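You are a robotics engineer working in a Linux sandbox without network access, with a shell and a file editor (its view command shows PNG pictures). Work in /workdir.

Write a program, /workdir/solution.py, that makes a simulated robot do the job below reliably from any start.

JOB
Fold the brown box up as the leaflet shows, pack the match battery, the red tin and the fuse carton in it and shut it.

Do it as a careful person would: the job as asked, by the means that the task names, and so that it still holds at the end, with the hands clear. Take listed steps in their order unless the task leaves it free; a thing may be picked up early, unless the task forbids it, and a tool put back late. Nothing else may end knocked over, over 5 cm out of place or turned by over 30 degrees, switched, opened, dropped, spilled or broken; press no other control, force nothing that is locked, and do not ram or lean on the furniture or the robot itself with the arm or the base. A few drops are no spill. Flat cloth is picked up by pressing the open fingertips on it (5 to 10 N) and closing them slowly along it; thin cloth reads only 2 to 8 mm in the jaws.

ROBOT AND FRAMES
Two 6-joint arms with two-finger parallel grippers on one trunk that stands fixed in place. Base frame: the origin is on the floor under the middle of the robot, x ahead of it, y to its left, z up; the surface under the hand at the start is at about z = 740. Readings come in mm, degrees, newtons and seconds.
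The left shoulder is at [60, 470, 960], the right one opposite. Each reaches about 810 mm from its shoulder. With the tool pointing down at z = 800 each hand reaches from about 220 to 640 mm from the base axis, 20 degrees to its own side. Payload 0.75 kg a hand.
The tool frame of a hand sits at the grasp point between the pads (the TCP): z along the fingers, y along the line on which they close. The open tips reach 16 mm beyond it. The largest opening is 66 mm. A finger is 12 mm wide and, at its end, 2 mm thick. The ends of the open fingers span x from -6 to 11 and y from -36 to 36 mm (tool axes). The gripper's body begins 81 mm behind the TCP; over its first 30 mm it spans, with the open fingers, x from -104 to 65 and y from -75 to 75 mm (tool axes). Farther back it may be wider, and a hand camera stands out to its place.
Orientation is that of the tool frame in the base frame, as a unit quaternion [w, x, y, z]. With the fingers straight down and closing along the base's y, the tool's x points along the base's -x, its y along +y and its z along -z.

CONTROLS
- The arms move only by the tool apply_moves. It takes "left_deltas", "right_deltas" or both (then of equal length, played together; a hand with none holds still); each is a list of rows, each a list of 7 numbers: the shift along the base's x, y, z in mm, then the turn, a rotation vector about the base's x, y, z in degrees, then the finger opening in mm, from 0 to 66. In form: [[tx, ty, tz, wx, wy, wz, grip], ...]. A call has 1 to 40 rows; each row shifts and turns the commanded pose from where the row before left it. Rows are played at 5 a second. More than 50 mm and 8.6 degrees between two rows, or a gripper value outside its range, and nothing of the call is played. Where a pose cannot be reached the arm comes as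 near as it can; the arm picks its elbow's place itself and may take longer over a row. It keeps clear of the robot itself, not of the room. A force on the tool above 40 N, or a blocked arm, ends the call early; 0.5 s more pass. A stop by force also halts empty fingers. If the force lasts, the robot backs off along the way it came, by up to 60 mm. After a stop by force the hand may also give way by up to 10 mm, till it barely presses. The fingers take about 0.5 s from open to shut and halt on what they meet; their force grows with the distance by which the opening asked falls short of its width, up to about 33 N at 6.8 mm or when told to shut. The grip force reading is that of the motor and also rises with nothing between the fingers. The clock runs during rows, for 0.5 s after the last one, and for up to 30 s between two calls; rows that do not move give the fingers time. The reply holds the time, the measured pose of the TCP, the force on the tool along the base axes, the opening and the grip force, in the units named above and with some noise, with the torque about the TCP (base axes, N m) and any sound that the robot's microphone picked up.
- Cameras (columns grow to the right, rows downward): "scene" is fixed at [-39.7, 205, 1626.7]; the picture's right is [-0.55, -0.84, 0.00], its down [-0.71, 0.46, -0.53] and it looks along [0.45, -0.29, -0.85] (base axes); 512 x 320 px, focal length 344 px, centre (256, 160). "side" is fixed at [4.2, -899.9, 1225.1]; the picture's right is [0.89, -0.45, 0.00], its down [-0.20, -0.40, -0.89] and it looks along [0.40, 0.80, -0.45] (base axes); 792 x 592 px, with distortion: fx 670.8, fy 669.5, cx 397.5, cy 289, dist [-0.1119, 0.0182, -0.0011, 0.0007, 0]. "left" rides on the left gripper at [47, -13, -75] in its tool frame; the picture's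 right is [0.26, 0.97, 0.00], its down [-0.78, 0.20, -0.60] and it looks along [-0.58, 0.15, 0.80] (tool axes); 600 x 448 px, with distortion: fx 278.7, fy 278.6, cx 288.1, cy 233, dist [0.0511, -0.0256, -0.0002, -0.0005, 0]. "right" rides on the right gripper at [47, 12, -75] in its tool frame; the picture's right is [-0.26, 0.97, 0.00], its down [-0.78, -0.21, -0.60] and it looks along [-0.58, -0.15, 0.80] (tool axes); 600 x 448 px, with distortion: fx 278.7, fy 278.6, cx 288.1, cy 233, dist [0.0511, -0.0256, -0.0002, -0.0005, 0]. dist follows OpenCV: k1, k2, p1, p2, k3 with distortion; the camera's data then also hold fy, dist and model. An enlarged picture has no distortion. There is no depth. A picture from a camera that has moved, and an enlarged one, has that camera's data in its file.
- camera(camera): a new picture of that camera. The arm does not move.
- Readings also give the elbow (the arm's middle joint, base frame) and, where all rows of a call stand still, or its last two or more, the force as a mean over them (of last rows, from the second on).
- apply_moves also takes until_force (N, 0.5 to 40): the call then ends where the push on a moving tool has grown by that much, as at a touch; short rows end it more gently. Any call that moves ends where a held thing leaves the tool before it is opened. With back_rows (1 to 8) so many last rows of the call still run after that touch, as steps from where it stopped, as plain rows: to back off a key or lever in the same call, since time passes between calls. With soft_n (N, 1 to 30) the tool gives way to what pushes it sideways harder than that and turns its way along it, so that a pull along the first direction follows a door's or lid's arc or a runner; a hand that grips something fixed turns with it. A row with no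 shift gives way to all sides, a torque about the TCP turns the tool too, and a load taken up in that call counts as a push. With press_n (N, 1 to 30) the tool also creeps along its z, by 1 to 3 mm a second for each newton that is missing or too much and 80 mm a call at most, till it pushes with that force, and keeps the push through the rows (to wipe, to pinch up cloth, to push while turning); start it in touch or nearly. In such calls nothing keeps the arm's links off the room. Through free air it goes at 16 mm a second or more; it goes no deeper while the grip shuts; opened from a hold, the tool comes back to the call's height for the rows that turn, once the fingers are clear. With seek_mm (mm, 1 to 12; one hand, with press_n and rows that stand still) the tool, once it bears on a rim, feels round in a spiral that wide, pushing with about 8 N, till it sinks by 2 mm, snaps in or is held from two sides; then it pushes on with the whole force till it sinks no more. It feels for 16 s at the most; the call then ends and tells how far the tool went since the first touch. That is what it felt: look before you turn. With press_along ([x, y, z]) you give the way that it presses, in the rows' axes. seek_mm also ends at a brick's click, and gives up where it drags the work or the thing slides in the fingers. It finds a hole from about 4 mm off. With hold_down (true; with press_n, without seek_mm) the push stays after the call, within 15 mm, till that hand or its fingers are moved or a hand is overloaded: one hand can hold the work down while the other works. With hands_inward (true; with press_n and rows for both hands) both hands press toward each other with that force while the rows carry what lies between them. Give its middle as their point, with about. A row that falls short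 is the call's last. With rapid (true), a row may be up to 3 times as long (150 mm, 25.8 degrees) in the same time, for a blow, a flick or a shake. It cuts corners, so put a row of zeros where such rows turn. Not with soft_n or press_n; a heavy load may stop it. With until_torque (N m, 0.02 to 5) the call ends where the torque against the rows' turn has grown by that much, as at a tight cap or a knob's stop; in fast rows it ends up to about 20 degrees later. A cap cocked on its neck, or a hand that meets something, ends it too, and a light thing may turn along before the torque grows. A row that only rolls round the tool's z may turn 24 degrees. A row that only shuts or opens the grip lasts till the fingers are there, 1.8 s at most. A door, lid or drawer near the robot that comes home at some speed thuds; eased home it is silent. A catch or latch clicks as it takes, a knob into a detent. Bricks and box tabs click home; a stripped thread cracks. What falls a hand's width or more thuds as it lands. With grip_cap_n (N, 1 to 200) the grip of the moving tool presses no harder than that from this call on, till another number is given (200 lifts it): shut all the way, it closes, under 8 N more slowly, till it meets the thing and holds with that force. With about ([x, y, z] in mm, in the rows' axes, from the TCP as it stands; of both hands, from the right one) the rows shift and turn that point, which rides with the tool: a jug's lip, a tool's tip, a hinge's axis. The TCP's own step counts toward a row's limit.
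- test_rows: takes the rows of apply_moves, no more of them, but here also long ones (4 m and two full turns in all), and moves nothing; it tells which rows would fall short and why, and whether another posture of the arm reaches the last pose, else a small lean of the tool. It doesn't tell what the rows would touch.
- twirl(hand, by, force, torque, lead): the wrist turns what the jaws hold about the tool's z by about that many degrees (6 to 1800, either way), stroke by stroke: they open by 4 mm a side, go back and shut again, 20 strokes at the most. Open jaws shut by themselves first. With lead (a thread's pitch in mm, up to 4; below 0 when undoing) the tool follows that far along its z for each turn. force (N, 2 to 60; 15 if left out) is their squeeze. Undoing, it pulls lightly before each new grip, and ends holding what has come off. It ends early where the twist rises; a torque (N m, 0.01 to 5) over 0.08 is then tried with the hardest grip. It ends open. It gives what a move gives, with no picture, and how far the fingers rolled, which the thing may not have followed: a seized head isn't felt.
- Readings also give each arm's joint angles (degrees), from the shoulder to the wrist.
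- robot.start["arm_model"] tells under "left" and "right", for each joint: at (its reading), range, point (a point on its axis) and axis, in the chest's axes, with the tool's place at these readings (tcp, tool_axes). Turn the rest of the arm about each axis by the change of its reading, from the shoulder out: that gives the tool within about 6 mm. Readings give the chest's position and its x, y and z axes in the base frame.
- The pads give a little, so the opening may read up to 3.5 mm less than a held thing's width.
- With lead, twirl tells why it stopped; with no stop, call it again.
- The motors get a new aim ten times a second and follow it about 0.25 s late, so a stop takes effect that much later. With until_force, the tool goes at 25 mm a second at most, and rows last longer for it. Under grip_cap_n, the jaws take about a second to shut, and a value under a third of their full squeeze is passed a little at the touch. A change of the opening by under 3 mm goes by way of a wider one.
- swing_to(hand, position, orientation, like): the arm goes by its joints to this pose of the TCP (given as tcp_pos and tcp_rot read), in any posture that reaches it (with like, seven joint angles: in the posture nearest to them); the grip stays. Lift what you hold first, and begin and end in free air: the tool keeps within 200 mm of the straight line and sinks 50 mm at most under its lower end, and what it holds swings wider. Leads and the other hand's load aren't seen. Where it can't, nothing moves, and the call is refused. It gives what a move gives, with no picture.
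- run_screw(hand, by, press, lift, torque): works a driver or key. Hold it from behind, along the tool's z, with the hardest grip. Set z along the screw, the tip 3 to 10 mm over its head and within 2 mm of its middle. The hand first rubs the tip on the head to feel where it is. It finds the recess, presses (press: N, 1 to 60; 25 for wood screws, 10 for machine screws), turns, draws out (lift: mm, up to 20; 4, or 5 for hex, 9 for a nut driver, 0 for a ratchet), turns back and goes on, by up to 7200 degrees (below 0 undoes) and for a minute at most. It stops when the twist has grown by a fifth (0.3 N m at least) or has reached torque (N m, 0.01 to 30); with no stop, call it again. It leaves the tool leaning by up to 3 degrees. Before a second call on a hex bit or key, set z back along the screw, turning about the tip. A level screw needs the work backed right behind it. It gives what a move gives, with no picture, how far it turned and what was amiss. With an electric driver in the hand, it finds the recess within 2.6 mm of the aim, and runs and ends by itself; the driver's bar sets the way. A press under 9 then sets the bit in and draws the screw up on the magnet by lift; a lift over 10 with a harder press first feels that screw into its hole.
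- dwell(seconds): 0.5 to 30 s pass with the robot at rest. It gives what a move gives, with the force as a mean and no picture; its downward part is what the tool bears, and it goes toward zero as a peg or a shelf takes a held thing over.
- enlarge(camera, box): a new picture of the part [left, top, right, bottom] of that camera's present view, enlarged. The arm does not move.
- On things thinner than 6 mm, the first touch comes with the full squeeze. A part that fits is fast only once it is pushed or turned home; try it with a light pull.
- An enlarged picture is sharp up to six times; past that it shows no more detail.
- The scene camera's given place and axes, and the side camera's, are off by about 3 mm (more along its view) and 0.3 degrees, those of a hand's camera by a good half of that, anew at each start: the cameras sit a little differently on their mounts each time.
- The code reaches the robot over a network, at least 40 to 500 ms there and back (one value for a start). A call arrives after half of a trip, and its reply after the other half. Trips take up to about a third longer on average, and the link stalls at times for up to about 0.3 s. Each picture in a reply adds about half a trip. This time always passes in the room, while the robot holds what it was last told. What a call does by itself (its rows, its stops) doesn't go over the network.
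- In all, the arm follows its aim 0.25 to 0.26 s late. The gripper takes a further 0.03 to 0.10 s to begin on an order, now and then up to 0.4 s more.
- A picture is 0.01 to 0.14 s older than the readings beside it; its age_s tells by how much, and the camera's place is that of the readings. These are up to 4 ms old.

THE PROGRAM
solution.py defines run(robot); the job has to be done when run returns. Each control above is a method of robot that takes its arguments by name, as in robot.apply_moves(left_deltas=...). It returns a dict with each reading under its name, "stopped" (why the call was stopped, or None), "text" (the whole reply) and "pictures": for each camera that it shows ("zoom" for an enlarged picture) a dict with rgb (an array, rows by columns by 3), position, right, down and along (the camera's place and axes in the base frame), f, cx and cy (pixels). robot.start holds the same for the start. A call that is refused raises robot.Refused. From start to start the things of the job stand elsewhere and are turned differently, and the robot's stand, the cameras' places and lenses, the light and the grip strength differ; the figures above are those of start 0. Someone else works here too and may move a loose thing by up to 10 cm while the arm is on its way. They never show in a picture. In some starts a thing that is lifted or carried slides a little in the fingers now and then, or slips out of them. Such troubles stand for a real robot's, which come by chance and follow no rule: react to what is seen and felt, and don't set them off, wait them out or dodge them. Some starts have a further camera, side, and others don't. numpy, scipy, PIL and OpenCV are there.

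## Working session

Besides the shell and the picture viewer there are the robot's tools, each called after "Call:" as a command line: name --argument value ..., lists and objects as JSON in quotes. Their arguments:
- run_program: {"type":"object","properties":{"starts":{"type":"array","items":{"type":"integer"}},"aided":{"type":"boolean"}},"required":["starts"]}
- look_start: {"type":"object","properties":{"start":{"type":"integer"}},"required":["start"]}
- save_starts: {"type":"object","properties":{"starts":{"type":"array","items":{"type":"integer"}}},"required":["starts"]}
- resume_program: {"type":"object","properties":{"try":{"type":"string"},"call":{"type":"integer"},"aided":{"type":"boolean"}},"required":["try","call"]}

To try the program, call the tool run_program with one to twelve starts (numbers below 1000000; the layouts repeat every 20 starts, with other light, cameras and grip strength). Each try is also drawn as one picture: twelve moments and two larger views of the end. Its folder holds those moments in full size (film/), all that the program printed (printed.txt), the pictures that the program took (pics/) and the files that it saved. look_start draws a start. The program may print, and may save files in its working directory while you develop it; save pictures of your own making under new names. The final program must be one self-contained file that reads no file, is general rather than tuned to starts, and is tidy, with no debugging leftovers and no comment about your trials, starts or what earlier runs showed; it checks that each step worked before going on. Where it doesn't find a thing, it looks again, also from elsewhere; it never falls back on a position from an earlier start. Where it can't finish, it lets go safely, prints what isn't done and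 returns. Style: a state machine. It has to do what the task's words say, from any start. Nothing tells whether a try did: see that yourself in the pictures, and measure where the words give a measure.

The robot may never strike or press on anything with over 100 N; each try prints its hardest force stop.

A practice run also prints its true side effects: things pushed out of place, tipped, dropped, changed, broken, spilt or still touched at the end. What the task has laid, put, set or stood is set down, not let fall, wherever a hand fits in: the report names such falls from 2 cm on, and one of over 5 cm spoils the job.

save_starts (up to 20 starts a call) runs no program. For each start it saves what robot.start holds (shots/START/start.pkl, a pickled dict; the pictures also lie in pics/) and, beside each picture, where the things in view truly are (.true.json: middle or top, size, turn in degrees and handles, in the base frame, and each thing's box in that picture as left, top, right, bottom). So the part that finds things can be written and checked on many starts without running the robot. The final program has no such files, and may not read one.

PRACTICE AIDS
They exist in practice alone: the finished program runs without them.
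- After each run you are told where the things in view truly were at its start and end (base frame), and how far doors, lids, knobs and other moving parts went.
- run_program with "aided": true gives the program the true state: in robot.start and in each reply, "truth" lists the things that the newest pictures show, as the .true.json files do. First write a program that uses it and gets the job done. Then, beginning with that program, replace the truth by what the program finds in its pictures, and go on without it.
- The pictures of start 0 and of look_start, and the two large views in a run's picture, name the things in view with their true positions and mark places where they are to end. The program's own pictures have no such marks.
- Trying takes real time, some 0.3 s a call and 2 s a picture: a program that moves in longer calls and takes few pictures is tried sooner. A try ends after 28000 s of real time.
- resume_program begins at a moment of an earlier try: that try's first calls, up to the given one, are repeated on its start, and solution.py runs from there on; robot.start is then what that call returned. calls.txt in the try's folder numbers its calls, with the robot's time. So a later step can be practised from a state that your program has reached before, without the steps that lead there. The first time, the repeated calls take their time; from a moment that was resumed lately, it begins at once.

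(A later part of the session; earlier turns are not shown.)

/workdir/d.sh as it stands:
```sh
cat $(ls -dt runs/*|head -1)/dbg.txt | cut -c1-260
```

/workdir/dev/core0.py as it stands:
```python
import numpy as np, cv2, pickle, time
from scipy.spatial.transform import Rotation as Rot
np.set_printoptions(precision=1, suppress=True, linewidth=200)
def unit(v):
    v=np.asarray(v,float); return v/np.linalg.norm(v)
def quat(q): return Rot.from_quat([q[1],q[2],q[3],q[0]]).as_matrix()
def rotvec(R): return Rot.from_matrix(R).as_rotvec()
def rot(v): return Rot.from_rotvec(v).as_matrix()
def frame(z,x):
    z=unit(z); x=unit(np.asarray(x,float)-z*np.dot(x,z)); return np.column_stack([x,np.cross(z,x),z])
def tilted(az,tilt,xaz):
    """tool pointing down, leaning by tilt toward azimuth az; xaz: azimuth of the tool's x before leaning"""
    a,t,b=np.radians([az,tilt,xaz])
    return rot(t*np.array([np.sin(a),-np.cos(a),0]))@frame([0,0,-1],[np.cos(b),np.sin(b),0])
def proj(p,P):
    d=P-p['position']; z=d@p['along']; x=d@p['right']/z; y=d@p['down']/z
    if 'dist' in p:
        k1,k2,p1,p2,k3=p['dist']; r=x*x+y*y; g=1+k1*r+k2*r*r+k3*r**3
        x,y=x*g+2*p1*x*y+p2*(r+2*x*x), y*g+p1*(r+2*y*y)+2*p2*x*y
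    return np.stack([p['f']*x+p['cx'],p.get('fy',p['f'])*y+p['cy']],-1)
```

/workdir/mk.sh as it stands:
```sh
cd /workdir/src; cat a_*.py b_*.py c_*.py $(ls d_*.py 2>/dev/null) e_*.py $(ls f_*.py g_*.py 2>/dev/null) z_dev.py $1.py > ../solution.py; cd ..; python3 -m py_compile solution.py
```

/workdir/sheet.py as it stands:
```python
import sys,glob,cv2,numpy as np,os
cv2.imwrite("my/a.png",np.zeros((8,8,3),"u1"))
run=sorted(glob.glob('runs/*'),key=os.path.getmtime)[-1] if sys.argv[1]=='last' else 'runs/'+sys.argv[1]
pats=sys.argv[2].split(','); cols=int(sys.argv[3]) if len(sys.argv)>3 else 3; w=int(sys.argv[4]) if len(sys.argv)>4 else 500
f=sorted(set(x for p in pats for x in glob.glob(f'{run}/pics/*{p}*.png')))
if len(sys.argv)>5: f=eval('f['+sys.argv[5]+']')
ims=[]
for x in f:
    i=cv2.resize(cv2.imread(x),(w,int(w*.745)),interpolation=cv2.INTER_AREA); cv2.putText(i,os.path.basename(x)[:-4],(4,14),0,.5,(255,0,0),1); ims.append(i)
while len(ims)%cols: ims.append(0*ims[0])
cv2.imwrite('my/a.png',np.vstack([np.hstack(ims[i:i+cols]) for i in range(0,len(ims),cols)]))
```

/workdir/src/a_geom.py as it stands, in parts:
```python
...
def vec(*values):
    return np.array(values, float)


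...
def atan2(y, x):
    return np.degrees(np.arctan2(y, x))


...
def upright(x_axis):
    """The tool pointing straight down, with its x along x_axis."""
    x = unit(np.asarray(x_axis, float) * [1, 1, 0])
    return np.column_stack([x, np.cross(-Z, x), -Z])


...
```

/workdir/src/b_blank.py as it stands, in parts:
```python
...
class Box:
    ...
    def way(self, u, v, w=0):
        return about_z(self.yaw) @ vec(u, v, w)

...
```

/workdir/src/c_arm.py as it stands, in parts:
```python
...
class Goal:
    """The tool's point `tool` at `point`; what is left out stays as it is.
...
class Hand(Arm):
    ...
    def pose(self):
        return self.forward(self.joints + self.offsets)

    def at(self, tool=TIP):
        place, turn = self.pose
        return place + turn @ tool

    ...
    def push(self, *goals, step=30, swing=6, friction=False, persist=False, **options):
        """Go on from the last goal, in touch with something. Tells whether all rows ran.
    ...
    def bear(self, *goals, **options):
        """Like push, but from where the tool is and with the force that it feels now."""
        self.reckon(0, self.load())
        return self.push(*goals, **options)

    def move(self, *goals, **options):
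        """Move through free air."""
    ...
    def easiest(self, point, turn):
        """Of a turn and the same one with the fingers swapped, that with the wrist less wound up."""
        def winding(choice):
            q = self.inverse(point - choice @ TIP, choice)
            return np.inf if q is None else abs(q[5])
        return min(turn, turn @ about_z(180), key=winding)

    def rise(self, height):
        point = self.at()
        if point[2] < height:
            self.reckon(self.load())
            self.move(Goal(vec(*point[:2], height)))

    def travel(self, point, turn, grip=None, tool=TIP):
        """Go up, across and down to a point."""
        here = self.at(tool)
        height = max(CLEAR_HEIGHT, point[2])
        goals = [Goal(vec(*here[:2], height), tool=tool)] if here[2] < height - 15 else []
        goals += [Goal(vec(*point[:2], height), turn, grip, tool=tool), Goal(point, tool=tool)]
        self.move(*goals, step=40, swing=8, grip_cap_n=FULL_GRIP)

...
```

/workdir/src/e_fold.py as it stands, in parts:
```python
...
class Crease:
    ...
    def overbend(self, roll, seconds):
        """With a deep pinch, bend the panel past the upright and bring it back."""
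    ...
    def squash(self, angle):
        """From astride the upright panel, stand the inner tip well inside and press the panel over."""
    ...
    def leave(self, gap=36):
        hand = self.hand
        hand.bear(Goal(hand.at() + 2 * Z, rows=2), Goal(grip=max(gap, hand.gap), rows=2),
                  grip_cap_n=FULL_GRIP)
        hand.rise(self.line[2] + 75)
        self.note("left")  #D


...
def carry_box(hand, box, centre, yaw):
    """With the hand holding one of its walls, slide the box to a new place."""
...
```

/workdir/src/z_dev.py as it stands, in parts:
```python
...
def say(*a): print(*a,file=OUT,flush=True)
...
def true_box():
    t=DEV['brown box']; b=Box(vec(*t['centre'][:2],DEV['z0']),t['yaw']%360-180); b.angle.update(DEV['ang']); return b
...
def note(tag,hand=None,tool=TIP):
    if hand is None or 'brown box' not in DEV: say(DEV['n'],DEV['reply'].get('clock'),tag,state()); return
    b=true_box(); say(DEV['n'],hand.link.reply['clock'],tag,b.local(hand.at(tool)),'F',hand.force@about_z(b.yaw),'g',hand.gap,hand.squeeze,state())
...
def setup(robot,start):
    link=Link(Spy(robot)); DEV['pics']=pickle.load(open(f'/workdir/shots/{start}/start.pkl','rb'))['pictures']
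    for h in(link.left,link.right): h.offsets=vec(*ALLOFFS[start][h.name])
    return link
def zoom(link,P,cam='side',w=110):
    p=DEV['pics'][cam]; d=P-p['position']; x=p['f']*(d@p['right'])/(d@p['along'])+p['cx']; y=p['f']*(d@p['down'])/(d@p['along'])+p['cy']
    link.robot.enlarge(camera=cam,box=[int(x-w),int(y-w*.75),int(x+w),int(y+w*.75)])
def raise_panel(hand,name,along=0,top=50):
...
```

View /workdir/my/a.png

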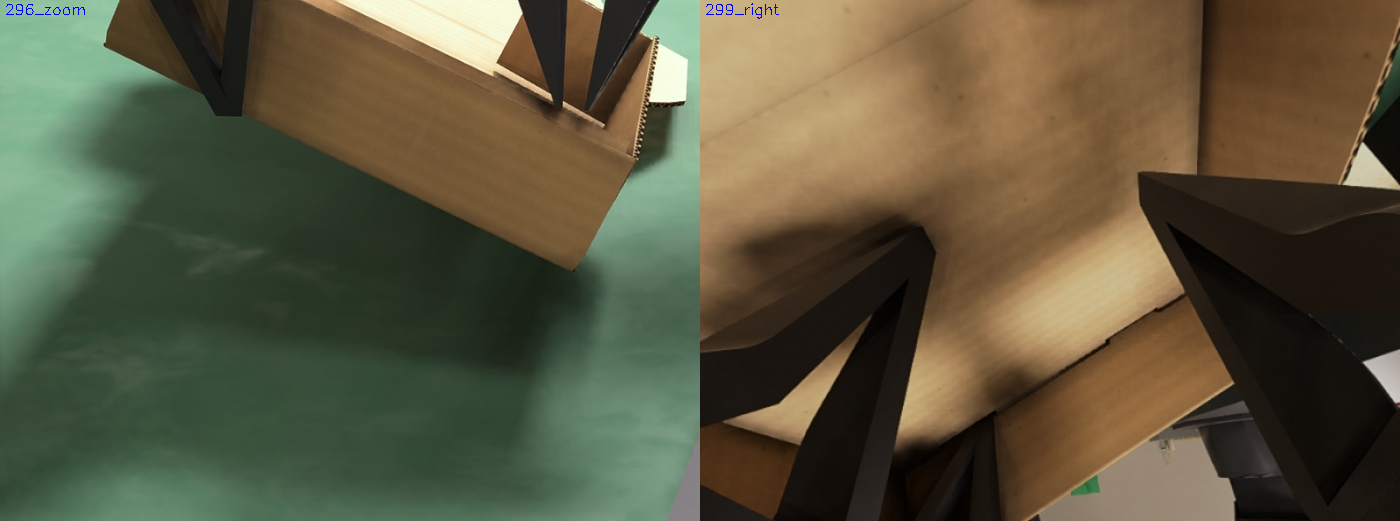

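```bash
cd /workdir; cat > src/t5.py <<'E'
def run(robot):
    link=setup(robot,15); L,R=link.left,link.right; L.grip=0
    look=lambda: link.robot.camera(camera='scene')
    look(); b=true_box(); out=b.way(0,1); t=L.easiest(L.at(),upright(b.way(1,0))); p=b.at(46,85,6)
    def show(k): q=L.pose[1]; note(k+' %.1f'%(atan2(q[:,2]@out,-q[2,2])),L)
    L.bear(Goal(L.at()+2*Z,t,rows=3),grip_cap_n=200); show('straight')
    L.push(Goal(grip=30,rows=3)); show('open'); say(link.reply['text'])
    L.push(Goal(grip=50,rows=3)); show('open')
    L.move(Goal(L.at()+20*Z,rows=2)); show('up')
    L.move(Goal(L.at()+50*Z,rows=2)); show('up')
    zoom(link,true_box().at(0,70,40))
E
sh mk.sh t5
```

```text
(no output)
```

Call:
resume_program --try "056_start15" --call 242 --aided true

```text
start 15: the program ran to its end; ended at 410 s after 7 calls; force stops 0; side effects: spares box is still touched; spares box roll is still touched; spares box inner is still touched; picture: runs/057_start15/film.png
truly, at the start (base frame, mm): brown box middle [316.0, -6.0, 741.0], turned 174.0 degrees; match battery middle [346.0, 224.0, 749.0], turned -81.0 degrees; brown box inside top [316.0, -8.0, 743.0], turned 174.0 degrees; red tin middle [516.0, 372.0, 751.0], turned 127.0 degrees; fuse carton middle [517.0, 255.0, 750.0], turned 170.0 degrees; brown box right side middle [189.0, 7.0, 741.0], turned to 0.0 degrees (shut 90.0, open 0.0); brown box front wall middle [327.0, 106.0, 741.0], turned to -0.0 degrees (shut 90.0, open 0.0); brown box back wall middle [304.0, -118.0, 741.0], turned to -0.0 degrees (shut 90.0, open 0.0); brown box wall top middle [330.0, 134.0, 741.0], turned to -0.0 degrees (shut 90.0, open 0.0); brown box right front ear middle [201.0, 119.0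, 741.0], turned to -0.0 degrees (shut 90.0, open 0.0); brown box right back ear middle [178.0, -104.0, 741.0], turned to 0.0 degrees (shut 90.0, open 0.0); brown box left side middle [442.0, -19.0, 741.0], turned to 0.0 degrees (shut 90.0, open 0.0); brown box inner wall middle [333.0, 163.0, 741.0], turned to -0.0 degrees (shut 90.0, open 0.0); brown box left front ear middle [453.0, 93.0, 741.0], turned to -0.0 degrees (shut 90.0, open 0.0); brown box left back ear middle [431.0, -130.0, 741.0], turned to 0.0 degrees (shut 90.0, open 0.0); brown box lid middle [294.0, -224.0, 741.0], turned to 0.0 degrees (shut 90.0, open 0.0)
truly, at the end (base frame, mm): brown box middle [348.0, -66.0, 796.0], turned -174.0 degrees; match battery middle [346.0, 224.0, 749.0], turned -81.0 degrees; brown box inside top [349.0, -67.0, 797.0], turned -174.0 degrees; red tin middle [516.0, 372.0, 751.0], turned 127.0 degrees; fuse carton middle [517.0, 255.0, 750.0], turned 170.0 degrees; brown box front wall middle [339.0, 21.0, 820.0], turned to 90.2 degrees (shut 90.0, open 0.0); brown box inner wall middle [340.0, 15.0, 823.0], turned to 114.4 degrees (shut 90.0, open 0.0); brown box wall top middle [339.0, 18.0, 847.0], turned to 65.5 degrees (shut 90.0, open 0.0); brown box right side middle [246.0, -76.0, 820.0], turned to 88.2 degrees (shut 90.0, open 0.0); brown box left side middle [450.0, -55.0, 823.0], turned to 88.2 degrees (shut 90.0, open 0.0); brown box right back ear middle [283.0, -159.0, 822.0], turned to 82.8 degrees (shut 90.0, open 0.0); brown box left back ear middle [430.0, -145.0, 824.0], turned to 82.2 degrees (shut 90.0, open 0.0); brown box back wall middle [360.0, -177.0, 796.0], turned to -1.9 degrees (shut 90.0, open 0.0); brown box right lid wing middle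 [254.0, -299.0, 791.0], turned to 0.1 degrees (shut 90.0, open 0.0); brown box lid middle [370.0, -284.0, 793.0], turned to -0.8 degrees (shut 90.0, open 0.0); brown box left lid wing middle [487.0, -276.0, 795.0], turned to 0.6 degrees (shut 90.0, open 0.0)
truly, parts that move: brown box right side turns from 90 (shut) to 0 (open) degrees: 0 at the start, 0 to 88.2 on the way, 88.2 at the end; brown box front wall turns from 90 (shut) to 0 (open) degrees: -0 at the start, -0 to 90.5 on the way, 90.2 at the end; brown box back wall turns from 90 (shut) to 0 (open) degrees: -0 at the start, -1.9 to 1.4 on the way, -1.9 at the end; brown box wall top turns from 90 (shut) to 0 (open) degrees: -0 at the start, -0 to 66 on the way, 65.5 at the end; brown box right front ear turns from 90 (shut) to 0 (open) degrees: -0 at the start, -0 to -0 on the way, -0 at the end; brown box right back ear turns from 90 (shut) to 0 (open) degrees: 0 at the start, 0 to 82.8 on the way, 82.8 at the end; brown box left side turns from 90 (shut) to 0 (open) degrees: 0 at the start, 0 to 88.2 on the way, 88.2 at the end; brown box inner wall turns from 90 (shut) to 0 (open) degrees: -0 at the start, -0 to 116.4 on the way, 114.4 at the end
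```

```bash
cd /workdir; sh d.sh | grep -v '^('; tail -8 runs/056_start15/calls.txt
```

```text
2 405.0 straight 1.4 [45.  86.3  5.4] F [  6.6 -10.6   2.4] g 8.2 33.2 front:90 inner:114 top:66 fs:88 ns:88 fbe:82 nbe:83 back:-1 | 350 -58 5 tilt 1
3 406.5 open 1.4 [46.4 96.   5.7] F [ 5.1 -6.3  1.7] g 30.3 0.1 front:90 inner:114 top:66 fs:88 ns:88 fbe:82 nbe:83 back:-1 | 352 -67 6 tilt 1
clock: 406.5
left_tcp_pos: [389.9, 25.8, 756.9]
left_tcp_rot: [0.01, -0.017, 1.0, 0.005]
left_force: [5.7, -5.7, 1.7]
left_mean force: [5.58, -6.8, 2.37]
left_torque: [0.18, -0.1, -0.03]
left_finger_gap: 30.3
left_gripper_force: 0.1
left_joint angles: [53.9, 55.2, 0.0, 59.7, -1.4, 65.0, 56.3]
left_elbow: [226.1, 242.3, 1085.0]
right_tcp_pos: [261.8, 7.4, 862.4]
right_tcp_rot: [-0.124, 0.69, 0.704, 0.112]
right_force: [0.6, 1.8, -2.7]
right_mean force: [1.19, 1.8, -2.83]
right_torque: [0.04, -0.03, -0.02]
right_finger_gap: 9.7
right_gripper_force: 0.0
right_joint angles: [63.5, 28.8, 0.0, 89.7, 13.4, 45.5, 144.2]
right_elbow: [149.3, -293.1, 1193.7]
left joints allow a turn about the tool's z of: [230.0, -110.0]
chest position: [0.1, -0.1, 960.1]
chest axes: [[1.0, 0.0, 0.0], [0.0, 1.0, 0.0], [0.0, 0.0, 1.0]]
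4 407.9 open 1.5 [ 45.9 105.9   6. ] F [ 2.4 -3.4  2.3] g 50.1 0.0 front:90 inner:114 top:66 fs:88 ns:88 fbe:82 nbe:83 back:-1 | 354 -76 6 tilt 1
5 408.9 up 2.6 [ 46.1 105.9  11.2] F [ 5.5 -9.9 -4.8] g 50.4 0.1 front:90 inner:114 top:66 fs:88 ns:88 fbe:82 nbe:83 back:-2 | 347 -67 6 tilt 1
6 410.2 up 2.8 [ 45.6 106.4  59.9] F [ 0.5  0.  -8.4] g 50.4 0.3 front:90 inner:114 top:66 fs:88 ns:88 fbe:82 nbe:83 back:-2 | 348 -66 6 tilt 1
241 402.6 s apply_moves
242 403.6 s apply_moves
243 405.7 s apply_moves
244 407.1 s apply_moves
245 408.5 s apply_moves
246 408.6 s enlarge
247 415.2 s apply_moves
248 415.3 s camera
```

```bash
cd /workdir; cat > src/t5.py <<'E'
def run(robot):
    link=setup(robot,15); L,R=link.left,link.right; L.grip=0
    look=lambda: link.robot.camera(camera='scene')
    look(); b=true_box()
    L.push(Goal(grip=0,rows=5),grip_cap_n=8); note('light',L)
    R.push(Goal(b.at(-84,81,57)))
    for f in(36,46,56,66):
        R.bear(Goal(R.at(),force=-25*Z,rows=2)); R.push(Goal(force=-f*Z),Goal(force=-f*Z,rows=2)); note('press %d'%f,R)
    R.bear(Goal(R.at()+10*Z,rows=2)); R.rise(850); note('off',L)
    L.bear(Goal(L.at()+2*Z,grip=20,rows=2),grip_cap_n=200); note('open',L)
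    L.bear(Goal(L.at(),grip=50,rows=2)); note('open',L)
E
sh mk.sh t5
```

```text
(no output)
```

Call:
resume_program --try "052_start15" --call 220 --aided true

```text
start 15: the program ran to its end; ended at 394 s after 15 calls; force stops 2, the hardest at 45 N; side effects: none; picture: runs/058_start15/film.png
truly, at the start (base frame, mm): brown box middle [316.0, -6.0, 741.0], turned 174.0 degrees; match battery middle [346.0, 224.0, 749.0], turned -81.0 degrees; brown box inside top [316.0, -8.0, 743.0], turned 174.0 degrees; red tin middle [516.0, 372.0, 751.0], turned 127.0 degrees; fuse carton middle [517.0, 255.0, 750.0], turned 170.0 degrees; brown box right side middle [189.0, 7.0, 741.0], turned to 0.0 degrees (shut 90.0, open 0.0); brown box front wall middle [327.0, 106.0, 741.0], turned to -0.0 degrees (shut 90.0, open 0.0); brown box back wall middle [304.0, -118.0, 741.0], turned to -0.0 degrees (shut 90.0, open 0.0); brown box wall top middle [330.0, 134.0, 741.0], turned to -0.0 degrees (shut 90.0, open 0.0); brown box right front ear middle [201.0, 119.0, 741.0], turned to -0.0 degrees (shut 90.0, open 0.0); brown box right back ear middle [178.0, -104.0, 741.0], turned to 0.0 degrees (shut 90.0, open 0.0); brown box left side middle [442.0, -19.0, 741.0], turned to 0.0 degrees (shut 90.0, open 0.0); brown box inner wall middle [333.0, 163.0, 741.0], turned to -0.0 degrees (shut 90.0, open 0.0); brown box left front ear middle [453.0, 93.0, 741.0], turned to -0.0 degrees (shut 90.0, open 0.0); brown box left back ear middle [431.0, -130.0, 741.0], turned to 0.0 degrees (shut 90.0, open 0.0); brown box lid middle [294.0, -224.0, 741.0], turned to 0.0 degrees (shut 90.0, open 0.0)
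truly, at the end (base frame, mm): brown box middle [351.0, -57.0, 742.0], turned -175.0 degrees; match battery middle [346.0, 224.0, 749.0], turned -81.0 degrees; red tin middle [516.0, 372.0, 751.0], turned 127.0 degrees; fuse carton middle [517.0, 255.0, 750.0], turned 170.0 degrees; brown box inner wall middle [343.0, 23.0, 768.0], turned to 97.5 degrees (shut 90.0, open 0.0); brown box wall top middle [343.0, 27.0, 793.0], turned to 81.6 degrees (shut 90.0, open 0.0); brown box front wall middle [343.0, 30.0, 767.0], turned to 89.5 degrees (shut 90.0, open 0.0); brown box left side middle [452.0, -47.0, 767.0], turned to 89.0 degrees (shut 90.0, open 0.0); brown box right side middle [249.0, -66.0, 767.0], turned to 89.0 degrees (shut 90.0, open 0.0); brown box left back ear middle [432.0, -136.0, 767.0], turned to 82.3 degrees (shut 90.0, open 0.0); brown box right back ear middle [286.0, -150.0, 767.0], turned to 83.1 degrees (shut 90.0, open 0.0); brown box back wall middle [361.0, -168.0, 742.0], turned to -0.0 degrees (shut 90.0, open 0.0); brown box lid middle [371.0, -275.0, 741.0], turned to 0.0 degrees (shut 90.0, open 0.0); brown box left lid wing middle [488.0, -267.0, 742.0], turned to 0.6 degrees (shut 90.0, open 0.0); brown box right lid wing middle [255.0, -289.0, 742.0], turned to 0.1 degrees (shut 90.0, open 0.0); leaflet middle [740.0, -21.0, 873.0], turned -90.0 degrees
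truly, parts that move: brown box right side turns from 90 (shut) to 0 (open) degrees: 0 at the start, 0 to 89 on the way, 89 at the end; brown box front wall turns from 90 (shut) to 0 (open) degrees: -0 at the start, -0 to 90.5 on the way, 89.5 at the end; brown box back wall turns from 90 (shut) to 0 (open) degrees: -0 at the start, -0.2 to -0 on the way, -0 at the end; brown box wall top turns from 90 (shut) to 0 (open) degrees: -0 at the start, -0 to 83.5 on the way, 81.6 at the end; brown box right front ear turns from 90 (shut) to 0 (open) degrees: -0 at the start, -0 to 90 on the way, 89.6 at the end; brown box right back ear turns from 90 (shut) to 0 (open) degrees: 0 at the start, 0 to 83.1 on the way, 83.1 at the end; brown box left side turns from 90 (shut) to 0 (open) degrees: 0 at the start, 0 to 89 on the way, 89 at the end; brown box inner wall turns from 90 (shut) to 0 (open) degrees: -0 at the start, -0 to 120.4 on the way, 97.5 at the end
```

```bash
cd /workdir; sh d.sh | grep -v '^('
```

```text
2 379.7 light [45.8 86.  27.7] F [0.4 0.9 4.4] g 8.7 8.6 inner:120 top:60 front:90 nfe:90 ns:88 fs:88 nbe:83 fbe:82 | 351 -57 5
5 382.8 press 36 [-82.   83.7  58.2] F [-0.9  0.7 20.9] g 9.6 0.0 inner:118 top:61 front:90 nfe:90 ns:88 fs:88 nbe:83 fbe:82 | 351 -57 5
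7 385.0 press 46 [-82.1  81.9  57.3] F [ 2.5  7.4 35.3] g 9.6 0.0 inner:110 top:71 front:90 nfe:90 ns:88 fs:88 nbe:83 fbe:82 | 351 -56 5
   >> right hand out of reach, approached as far as the arm can: row 1 (row 1: the arm would meet the robot's body; short by 17.0 mm and 2.0 degrees) | heard: click, click | stopped in row 2 (right hand): the force on the tool passed its limit at
9 387.2 press 56 [-82.   81.4  56.1] F [-0.6 -0.9  3.4] g 9.6 0.0 inner:99 top:81 front:90 nfe:90 ns:89 fs:89 nbe:83 fbe:82 | 351 -56 5
   >> right hand out of reach, approached as far as the arm can: row 2 (row 2: the arm would meet the robot's body; short by 7.0 mm and 1.0 degrees) | stopped in row 3 (right hand): the force on the tool passed its limit at 45 N (the readings are
11 389.5 press 66 [-82.   82.1  56. ] F [-1.4  0.2  1.7] g 9.5 0.0 inner:97 top:84 front:90 nfe:90 ns:89 fs:89 nbe:83 fbe:82 | 351 -57 5
13 391.5 off [45.5 85.9 26.9] F [-1.1 -0.   0.1] g 9.0 9.4 inner:97 top:84 front:90 nfe:90 ns:89 fs:89 nbe:83 fbe:82 | 351 -57 5
14 392.6 open [41.9 83.6 27.1] F [-0.2 -0.2 -0.1] g 20.2 0.0 inner:98 top:82 front:90 nfe:90 ns:89 fs:89 nbe:83 fbe:82 | 351 -57 5
15 393.8 open [41.3 83.6 26.7] F [ 4.  -5.8 -0.7] g 49.9 0.0 inner:98 top:82 front:90 nfe:90 ns:89 fs:89 nbe:83 fbe:82 | 351 -57 5
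```

```bash
cd /workdir; cat > src/t6.py <<'E'
def run(robot):
    link=setup(robot,15); L,R=link.left,link.right
    look=lambda: link.robot.camera(camera='scene')
    look(); b=true_box()
    R.travel(vec(350,-300,860),upright(Y))
    L.push(Goal(b.at(45,83,27),grip=20,rows=2),Goal(grip=0,rows=2)); carry_box(L,b,(368,-30),6)
    L.bear(Goal(L.at()+2*Z,rows=2),Goal(grip=36,rows=2)); L.rise(850); L.travel(vec(300,250,900),upright(-Y))
    for n in('far wing','near wing'):
        look(); c=raise_panel(R,n); c.overbend(47,.5); c.squash(160); c.leave()
    look(); c=raise_panel(R,'flap'); c.overbend(47,.5); c.leave()
    R.travel(vec(250,-400,900),upright(Y))
    zoom(link,true_box().at(0,-150,30),w=150); note('end')
E
sh mk.sh t6
```

```text
(no output)
```

Call:
resume_program --try "058_start15" --call 235 --aided true

```text
start 15: the program crashed; ended at 581 s after 110 calls; force stops 2, the hardest at 45 N; side effects: none; picture: runs/059_start15/film.png
truly, at the start (base frame, mm): brown box middle [316.0, -6.0, 741.0], turned 174.0 degrees; match battery middle [346.0, 224.0, 749.0], turned -81.0 degrees; brown box inside top [316.0, -8.0, 743.0], turned 174.0 degrees; red tin middle [516.0, 372.0, 751.0], turned 127.0 degrees; fuse carton middle [517.0, 255.0, 750.0], turned 170.0 degrees; brown box right side middle [189.0, 7.0, 741.0], turned to 0.0 degrees (shut 90.0, open 0.0); brown box front wall middle [327.0, 106.0, 741.0], turned to -0.0 degrees (shut 90.0, open 0.0); brown box back wall middle [304.0, -118.0, 741.0], turned to -0.0 degrees (shut 90.0, open 0.0); brown box wall top middle [330.0, 134.0, 741.0], turned to -0.0 degrees (shut 90.0, open 0.0); brown box right front ear middle [201.0, 119.0, 741.0], turned to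 -0.0 degrees (shut 90.0, open 0.0); brown box right back ear middle [178.0, -104.0, 741.0], turned to 0.0 degrees (shut 90.0, open 0.0); brown box left side middle [442.0, -19.0, 741.0], turned to 0.0 degrees (shut 90.0, open 0.0); brown box inner wall middle [333.0, 163.0, 741.0], turned to -0.0 degrees (shut 90.0, open 0.0); brown box left front ear middle [453.0, 93.0, 741.0], turned to -0.0 degrees (shut 90.0, open 0.0); brown box left back ear middle [431.0, -130.0, 741.0], turned to 0.0 degrees (shut 90.0, open 0.0); brown box lid middle [294.0, -224.0, 741.0], turned to 0.0 degrees (shut 90.0, open 0.0)
truly, at the end (base frame, mm): brown box middle [295.0, -85.0, 742.0], turned -166.0 degrees; match battery middle [346.0, 224.0, 749.0], turned -81.0 degrees; brown box inside top [295.0, -86.0, 743.0], turned -166.0 degrees; red tin middle [516.0, 372.0, 751.0], turned 127.0 degrees; fuse carton middle [517.0, 255.0, 750.0], turned 170.0 degrees; brown box right lid wing middle [235.0, -329.0, 742.0], turned to 1.1 degrees (shut 90.0, open 0.0); brown box lid middle [347.0, -298.0, 741.0], turned to 0.0 degrees (shut 90.0, open 0.0); brown box lid flap middle [372.0, -397.0, 742.0], turned to 1.2 degrees (shut 90.0, open 0.0); brown box right back ear middle [244.0, -187.0, 768.0], turned to 82.7 degrees (shut 90.0, open 0.0); brown box back wall middle [322.0, -194.0, 742.0], turned to -0.0 degrees (shut 90.0, open 0.0); brown box left lid wing middle [443.0, -278.0, 761.0], turned to 89.3 degrees (shut 90.0, open 0.0); brown box right side middle [196.0, -109.0, 767.0], turned to 88.9 degrees (shut 90.0, open 0.0); brown box left back ear middle [388.0, -153.0, 768.0], turned to 79.2 degrees (shut 90.0, open 0.0); brown box wall top middle [275.0, -4.0, 793.0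], turned to 78.2 degrees (shut 90.0, open 0.0); brown box front wall middle [274.0, 0.0, 767.0], turned to 89.6 degrees (shut 90.0, open 0.0); brown box inner wall middle [276.0, -7.0, 769.0], turned to 100.8 degrees (shut 90.0, open 0.0)
truly, parts that move: brown box right side turns from 90 (shut) to 0 (open) degrees: 0 at the start, 0 to 89 on the way, 88.9 at the end; brown box front wall turns from 90 (shut) to 0 (open) degrees: -0 at the start, -0 to 90.5 on the way, 89.6 at the end; brown box back wall turns from 90 (shut) to 0 (open) degrees: -0 at the start, -2 to 0.4 on the way, -0 at the end; brown box wall top turns from 90 (shut) to 0 (open) degrees: -0 at the start, -0 to 83.5 on the way, 78.2 at the end; brown box right front ear turns from 90 (shut) to 0 (open) degrees: -0 at the start, -0 to 90 on the way, 89.6 at the end; brown box right back ear turns from 90 (shut) to 0 (open) degrees: 0 at the start, 0 to 83.1 on the way, 82.7 at the end; brown box left side turns from 90 (shut) to 0 (open) degrees: 0 at the start, 0 to 89 on the way, 88.8 at the end; brown box inner wall turns from 90 (shut) to 0 (open) degrees: -0 at the start, -0 to 120.4 on the way, 100.8 at the end
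Traceback (most recent call last):
  File "solution.py", line 827, in run
    look(); c=raise_panel(R,n); c.overbend(47,.5); c.squash(160); c.leave()
              ~~~~~~~~~~~^^^^^
  File "solution.py", line 818, in raise_panel
    raise Trouble(name)
<run_path>.Trouble: near wing
```

```bash
cd /workdir; sh d.sh | grep -v '^(' | cut -c1-150; python3 sheet.py last zoom 3 500 -3:
```

```text
12 414.5 table in [-14.5  -1.3   2.9] out [51.  -3.1] phi -5 F [0. 1. 3.] g 63.8 0.1 far wing 0.6  368 -35 5
14 417.0 landed in [-13.4  -1.2  -0.6] out [52.5 -0.7] phi -0 F [2. 1. 9.] g 63.9 0.6 far wing 0.6  369 -35 5
15 418.2 bite in [-1.6 -2.  -0.5] out [41.4 -2.9] phi -3 F [-7. -3.  6.] g 41.1 4.0 far wing 0.9  368 -34 5
16 419.1 roll in [-1.8 -2.1 -0.9] out [41.2 -3.3] phi -3 F [ 7.  2. 22.] g 41.1 3.9 far wing 0.3  368 -34 5
17 420.4 roll in [-1.7 -2.2 -1.2] out [41.2 -2.9] phi -2 F [ 8.  2. 29.] g 41.0 13.0 far wing 1.4  368 -34 5
18 422.2 roll in [-1.7 -2.4 -0.7] out [40.7  3.6] phi 6 F [ 7.  0. 27.] g 40.6 15.7 far wing 9.5  368 -34 5
19 425.1 roll in [-2.3 -1.9 -0.8] out [36.9 15.3] phi 22 F [ 6. -0. 25.] g 40.4 18.7 far wing 25.8  368 -34 5
   >> stopped in row 31 (right hand): the held thing left the tool; the commanded pose is now the measured one
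20 431.9 roll in [-0.2 -3.6  2.2] out [10.1 12.2] phi 44 F [-3. -1.  0.] g 12.4 0.1 far wing 16.6  369 -34 5
22 434.9 left in [-6.3 -4.3 57.8] out [20.7 84.4] phi 45 F [ 5.  3. -6.] g 35.9 0.1 far wing 16.6  369 -34 5
27 440.9 landed in [-14.5  -0.9  -0.6] out [50.6 -0.9] phi -0 F [ 6.  3. 17.] g 63.1 0.2 far wing 16.6  369 -34 5
28 442.4 spread in [-2.  -0.1 -0.6] out [38.7 -0.1] phi 1 F [8. 2. 9.] g 38.7 10.4 far wing 20.7  366 -34 4
29 451.1 roll in [-4.5  3.7  1.2] out [16.2 24.8] phi 49 F [-2.  2. 15.] g 29.4 16.7 far wing 86.8  366 -33 4
30 452.4 spread in [-1.4  4.7 -1. ] out [31.4 36.2] phi 49 F [-1. -3. 12.] g 47.6 0.0 far wing 44.7  365 -33 3
31 458.4 roll in [-1.   4.6 -0.6] out [50.3 -1.6] phi -1 F [ 2.  1. 14.] g 49.3 0.1 far wing 43.6  365 -33 3
32 459.6 spread in [-4.5  3.5 -0.7] out [29.  -1.3] phi -1 F [ 6.  3. 19.] g 31.5 0.1 far wing 43.6  367 -33 4
33 468.6 roll in [-7.7  2.6  2. ] out [-3.8  6.4] phi 48 F [-2.  1. 10.] g 3.9 17.7 far wing 131.7  304 -85 24 tilt 3
35 471.4 left in [-5.7  6.2 59.6] out [18.7 88. ] phi 49 F [ 5.  3. -6.] g 35.5 0.0 far wing 74.4  303 -83 22
42 481.7 landed in [-12.7   0.8  -0.1] out [22.7 -1.7] phi -3 F [-2. -0. 13.] g 33.4 0.1 far wing 74.4  303 -83 22
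43 483.3 spread in [-7.7  1.1 -0.4] out [ 0.2 -0.7] phi -2 F [10.  0. 11.] g 5.9 25.9 far wing 97.7  302 -83 21
44 484.3 pinch in [-7.2 -0.4 -0.6] out [-1.4 -0.9] phi -2 F [ 7. -1. 10.] g 3.8 20.3 far wing 95.3  301 -82 21
46 487.1 deep in [-2.5  1.4 -0.1] out [ 1.3 -0.2] phi -1 F [ 9. -0.  0.] g 1.8 32.9 far wing 88.6  300 -82 19
49 499.0 over in [-4.8  2.  -1.3] out [-2.1  1.6] phi 47 F [ 1. -0. 13.] g 2.0 33.0 far wing 132.6  300 -83 19
50 505.4 back in [-2.7  2.4  1.8] out [1.1 1.8] phi -0 F [-4.  0.  9.] g 1.8 33.1 far wing 90.0  300 -83 19
53 509.8 wide in [-42.8   3.9  -0.2] out [24.9  0.4] phi 0 F [-4.  0. 11.] g 65.7 0.0 far wing 76.7  299 -83 18
55 520.3 130 in [-42.7   5.1  -0.5] out [-19.4  21.4] phi 43 F [ 7.  0. 10.] g 29.9 0.1 far wing 131.5  299 -84 18
56 521.9 squashed 137 in [-42.2   6.   -0.7] out [-20.6  16.9] phi 39 F [ 1. -0. 12.] g 25.8 0.1 far wing 138.4  298 -84 17
57 523.8 squashed 144 in [-41.1   6.2  -0.8] out [-21.8  14.9] phi 39 F [ 5.  0. 14.] g 22.8 0.0 far wing 141.7  298 -84 17
58 525.3 squashed 150 in [-35.    6.9  -0.7] out [-22.3   9.5] phi 39 F [-0. -1. 13.] g 14.2 0.1 far wing 155.3  297 -84 16
59 526.4 squashed 155 in [-35.    6.8  -1. ] out [-21.9   9.4] phi 39 F [-5. -1. 22.] g 14.7 0.0 far wing 155.2  297 -84 16
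60 527.4 squashed 160 in [-35.4   7.2  -1.1] out [-22.4   9.4] phi 39 F [-7. -1. 26.] g 14.8 0.0 far wing 154.9  298 -84 16
   >> right hand out of reach, approached as far as the arm can: row 7 (row 7: the arm can't take that pose from this posture; short by 2.0 mm and 5.0
62 530.3 back in [-34.8   7.7  -0.7] out [ 0.5 18.9] phi 29 F [ 1.  0. 11.] g 38.4 0.0 far wing 105.5  297 -84 16
64 533.4 left in [-26.8   8.4  57.3] out [ 8.9 75.8] phi 27 F [ 1. -1. -5.] g 38.2 0.1 far wing 89.3  295 -85 14
   >> stopped in row 8 (right hand): the arm was blocked (arm near the robot's body); the commanded pose is now the measured one
   >> right hand out of reach, approached as far as the arm can: row 2 (row 2: the arm would meet the robot's body; short by 16.0 mm and 0.0 degrees)
   >> right hand out of reach, approached as far as the arm can: row 1 (row 1: the arm would meet the robot's body; short by 24.0 mm and 1.0 degrees)
   >> right hand out of reach, approached as far as the arm can: row 1 (row 1: the arm would meet the robot's body; short by 25.0 mm and 1.0 degrees)
   >> right hand out of reach, approached as far as the arm can: row 1 (row 1: the arm would meet the robot's body; short by 24.0 mm and 1.0 degrees)
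   >> right hand out of reach, approached as far as the arm can: row 1 (row 1: the arm would meet the robot's body; short by 24.0 mm and 0.0 degrees)
71 540.0 table in [-17.8   1.6  51.8] out [48.4 44.4] phi -6 F [-1. -0.  4.] g 64.6 0.1 near wing 1.1  295 -85 14
   >> right hand out of reach, approached as far as the arm can: row 1 (row 1: the arm would meet the robot's body; short by 21.0 mm and 3.0 degrees)
73 541.9 landed in [-9.2  4.  44.9] out [57.4 45.8] phi 1 F [5. 2. 1.] g 64.6 0.0 near wing 1.1  295 -85 14
74 543.1 bite in [ 1.6  2.8 44.5] out [43.1 44.6] phi 0 F [-3. -2. -2.] g 39.5 0.1 near wing 1.1  295 -85 14
75 544.0 roll in [ 6.2  5.  40.3] out [47.7 39.7] phi -1 F [-4. -1. -3.] g 39.5 0.0 near wing 1.1  295 -85 14
76 545.3 roll in [22.9  7.  36.9] out [41.  37.2] phi 1 F [1. 1. 3.] g 16.1 0.1 near wing 1.1  295 -85 14
77 546.9 roll in [32.3 10.  34.3] out [35.  34.7] phi 8 F [4. 2. 1.] g 0.7 0.1 near wing 1.1  295 -85 14
79 549.6 left in [17.9 11.  71. ] out [54.9 76.9] phi 9 F [ 1.  0. -4.] g 35.5 0.0 near wing 1.1  295 -85 14
   >> stopped in row 5 (right hand): the arm was blocked (arm near the robot's body); the commanded pose is now the measured one
   >> right hand out of reach, approached as far as the arm can: row 2 (row 2: the arm would meet the robot's body; short by 24.0 mm and 1.0 degrees)
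   >> right hand out of reach, approached as far as the arm can: row 1 (row 1: the arm would meet the robot's body; short by 29.0 mm and 1.0 degrees)
   >> right hand out of reach, approached as far as the arm can: row 1 (row 1: the arm would meet the robot's body; short by 27.0 mm and 1.0 degrees)
   >> right hand out of reach, approached as far as the arm can: row 1 (row 1: the arm would meet the robot's body; short by 25.0 mm and 1.0 degrees)
   >> right hand out of reach, approached as far as the arm can: row 1 (row 1: the arm would meet the robot's body; short by 28.0 mm and 0.0 degrees)
86 555.6 table in [-7.8  3.7 57.1] out [58.8 53.9] phi -3 F [0. 0. 3.] g 64.7 0.0 near wing 1.1  295 -85 14
   >> right hand out of reach, approached as far as the arm can: row 1 (row 1: the arm would meet the robot's body; short by 27.0 mm and 1.0 degrees)
88 557.5 landed in [-1.7  5.2 53. ] out [65.  53.6] phi 1 F [4. 1. 0.] g 64.7 0.1 near wing 1.1  295 -85 14
89 558.7 bite in [ 7.1  5.5 53.1] out [48.8 53.6] phi 1 F [-1.  0.  0.] g 39.7 0.0 near wing 1.1  295 -85 14
90 559.6 roll in [11.1  7.6 49.3] out [52.8 49.6] phi 0 F [-2. -2.  2.] g 39.7 0.2 near wing 1.1  295 -85 14
91 561.1 roll in [29.9 10.6 45.1] out [43.5 45.6] phi 2 F [-1.  0.  1.] g 11.6 0.0 near wing 1.1  295 -85 14
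92 562.7 roll in [37.4 14.  41.9] out [39.4 42.2] phi 9 F [4. 2. 1.] g 0.0 0.2 near wing 1.1  295 -85 14
94 565.4 left in [23.4 14.6 71.9] out [60.6 78.7] phi 10 F [-0.  0. -4.] g 35.9 0.1 near wing 1.1  295 -85 14
   >> stopped in row 4 (right hand): the arm was blocked (arm near the robot's body); the commanded pose is now the measured one
   >> right hand out of reach, approached as far as the arm can: row 2 (row 2: the arm would meet the robot's body; short by 23.0 mm and 1.0 degrees)
   >> right hand out of reach, approached as far as the arm can: row 1 (row 1: the arm would meet the robot's body; short by 27.0 mm and 1.0 degrees)
   >> right hand out of reach, approached as far as the arm can: row 1 (row 1: the arm would meet the robot's body; short by 24.0 mm and 1.0 degrees)
   >> right hand out of reach, approached as far as the arm can: row 1 (row 1: the arm would meet the robot's body; short by 28.0 mm and 1.0 degrees)
   >> right hand out of reach, approached as far as the arm can: row 1 (row 1: the arm would meet the robot's body; short by 28.0 mm and 0.0 degrees)
101 571.2 table in [-8.5  3.1 56.7] out [57.2 53.3] phi -3 F [-0. -1.  3.] g 63.8 0.0 near wing 1.1  295 -85 14
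   >> right hand out of reach, approached as far as the arm can: row 1 (row 1: the arm would meet the robot's body; short by 28.0 mm and 1.0 degrees)
103 573.1 landed in [-6.2  4.3 54.7] out [59.6 52. ] phi -2 F [1. 1. 2.] g 63.8 0.1 near wing 1.1  295 -85 14
104 574.4 bite in [ 6.8  4.2 53.5] out [48.5 52.2] phi -2 F [2. 1. 0.] g 39.7 0.0 near wing 1.1  295 -85 14
105 575.3 roll in [13.7  7.9 48.4] out [55.4 47.6] phi -1 F [-2. -1.  3.] g 39.7 0.1 near wing 1.1  295 -85 14
   >> right hand out of reach, approached as far as the arm can: row 1 (row 1: the arm would meet the robot's body; short by 3.0 mm and 1.0 degrees)
106 576.2 roll in [22.7  7.2 47.3] out [48.3 46.9] phi -1 F [-1. -0.  4.] g 23.7 0.1 near wing 1.1  295 -85 14
107 578.0 roll in [38.1 11.9 44.7] out [40.1 44.9] phi 8 F [ 4.  1. -0.] g 0.0 0.0 near wing 1.1  295 -85 14
109 580.5 left in [22.3 13.  71.6] out [60.  77.2] phi 8 F [-0.  1. -4.] g 36.1 0.1 near wing 1.1  295 -85 14
```

```bash
cd /workdir; cat my/top.py; cat my/lay.py | head -20
```

```text
import json,glob,numpy as np,cv2,pickle,sys
sys.path.insert(0,'my')
def proj(p,P):
    d=P-p['position']; x=d@p['right']; y=d@p['down']; z=d@p['along']
    x=x/z;y=y/z
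    bad=(z<10)|(x*x+y*y>2.5)
    if 'dist' in p:
        k1,k2,p1,p2,k3=p['dist']; r=x*x+y*y; g=1+k1*r+k2*r*r+k3*r**3
        x,y=x*g+2*p1*x*y+p2*(r+2*x*x), y*g+p1*(r+2*y*y)+2*p2*x*y
    return np.where(bad,-9,p['f']*x+p['cx']),p.get('fy',p['f'])*y+p['cy']
out=[]
for s,cam,z in [(0,'scene',833),(9,'scene',740),(1,'scene',740),(2,'scene',740),(8,'scene',833),(14,'side',740),(15,'side',740),(5,'side',740)]:
    p=pickle.load(open(f'shots/{s}/start.pkl','rb'))['pictures'][cam]
    y,x=np.meshgrid(np.arange(600,-700,-3.),np.arange(900,-100,-3.))
    a,b=proj(p,np.stack([x,y,0*x+z],-1))
    im=cv2.remap(p['rgb'][...,::-1],a.astype('f4'),b.astype('f4'),cv2.INTER_LINEAR)
    for X in range(0,900,100):
        r=int((900-X)/3); im[r,::3]=(255,255,0); cv2.putText(im,str(X),(0,r),0,.35,(255,0,255))
    for Y in range(-600,600,200):
        c=int((600-Y)/3); im[::3,c]=(255,255,0); cv2.putText(im,str(Y),(c,10),0,.35,(255,0,255))
    cv2.putText(im,f'{s} z={z}',(30,30),0,.5,(0,0,255))
    out.append(im)
cv2.imwrite('my/a.png',np.vstack([np.hstack(out[:4]),np.hstack(out[4:])]))
import sys,json,glob
exec(open('dev/core0.py').read())
ims=[]
for k in range(20):
    S=pickle.load(open(f'shots/{k}/start.pkl','rb')); p=S['pictures']['scene']
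    xs=np.arange(900,50,-2.5); ys=np.arange(600,-700,-2.5); X,Y=np.meshgrid(xs,ys,indexing='ij')
    uv=proj(p,np.stack([X,Y,0*X+740],-1)).astype('f4')
    im=cv2.remap(p['rgb'][...,::-1].copy(),uv[...,0],uv[...,1],cv2.INTER_LINEAR)
    for x in range(100,900,100): cv2.line(im,(0,int((900-x)/2.5)),(520,int((900-x)/2.5)),(255,255,255) if x==500 else (90,90,90),1)
    for y in range(-600,600,200): cv2.line(im,(int((600-y)/2.5),0),(int((600-y)/2.5),340),(255,255,255) if y==0 else (90,90,90),1)
    cv2.putText(im,str(k),(4,24),0,.9,(0,0,255),2); ims.append(cv2.resize(im,None,fx=.85,fy=.85,interpolation=cv2.INTER_AREA))
    T={}
    for f in glob.glob(f'shots/{k}/pics/*.true.json'):
        d=json.load(open(f)); d=d if isinstance(d,list) else d.get('things',d)
        for t in d: T[t['name']]=t
    print(k,'side' in S['pictures'],*[f"{n[:7]}({T[n]['centre'][0]:.0f},{T[n]['centre'][1]:.0f},{T[n].get('yaw',0):.0f})" for n in('brown box','match battery','red tin','fuse carton') if n in T],[n for n in T if not n.startswith(('brown','match b','red tin','fuse c'))])
cv2.imwrite('my/a.png',np.vstack([np.hstack(ims[i:i+4]) for i in range(0,20,4)]))
```

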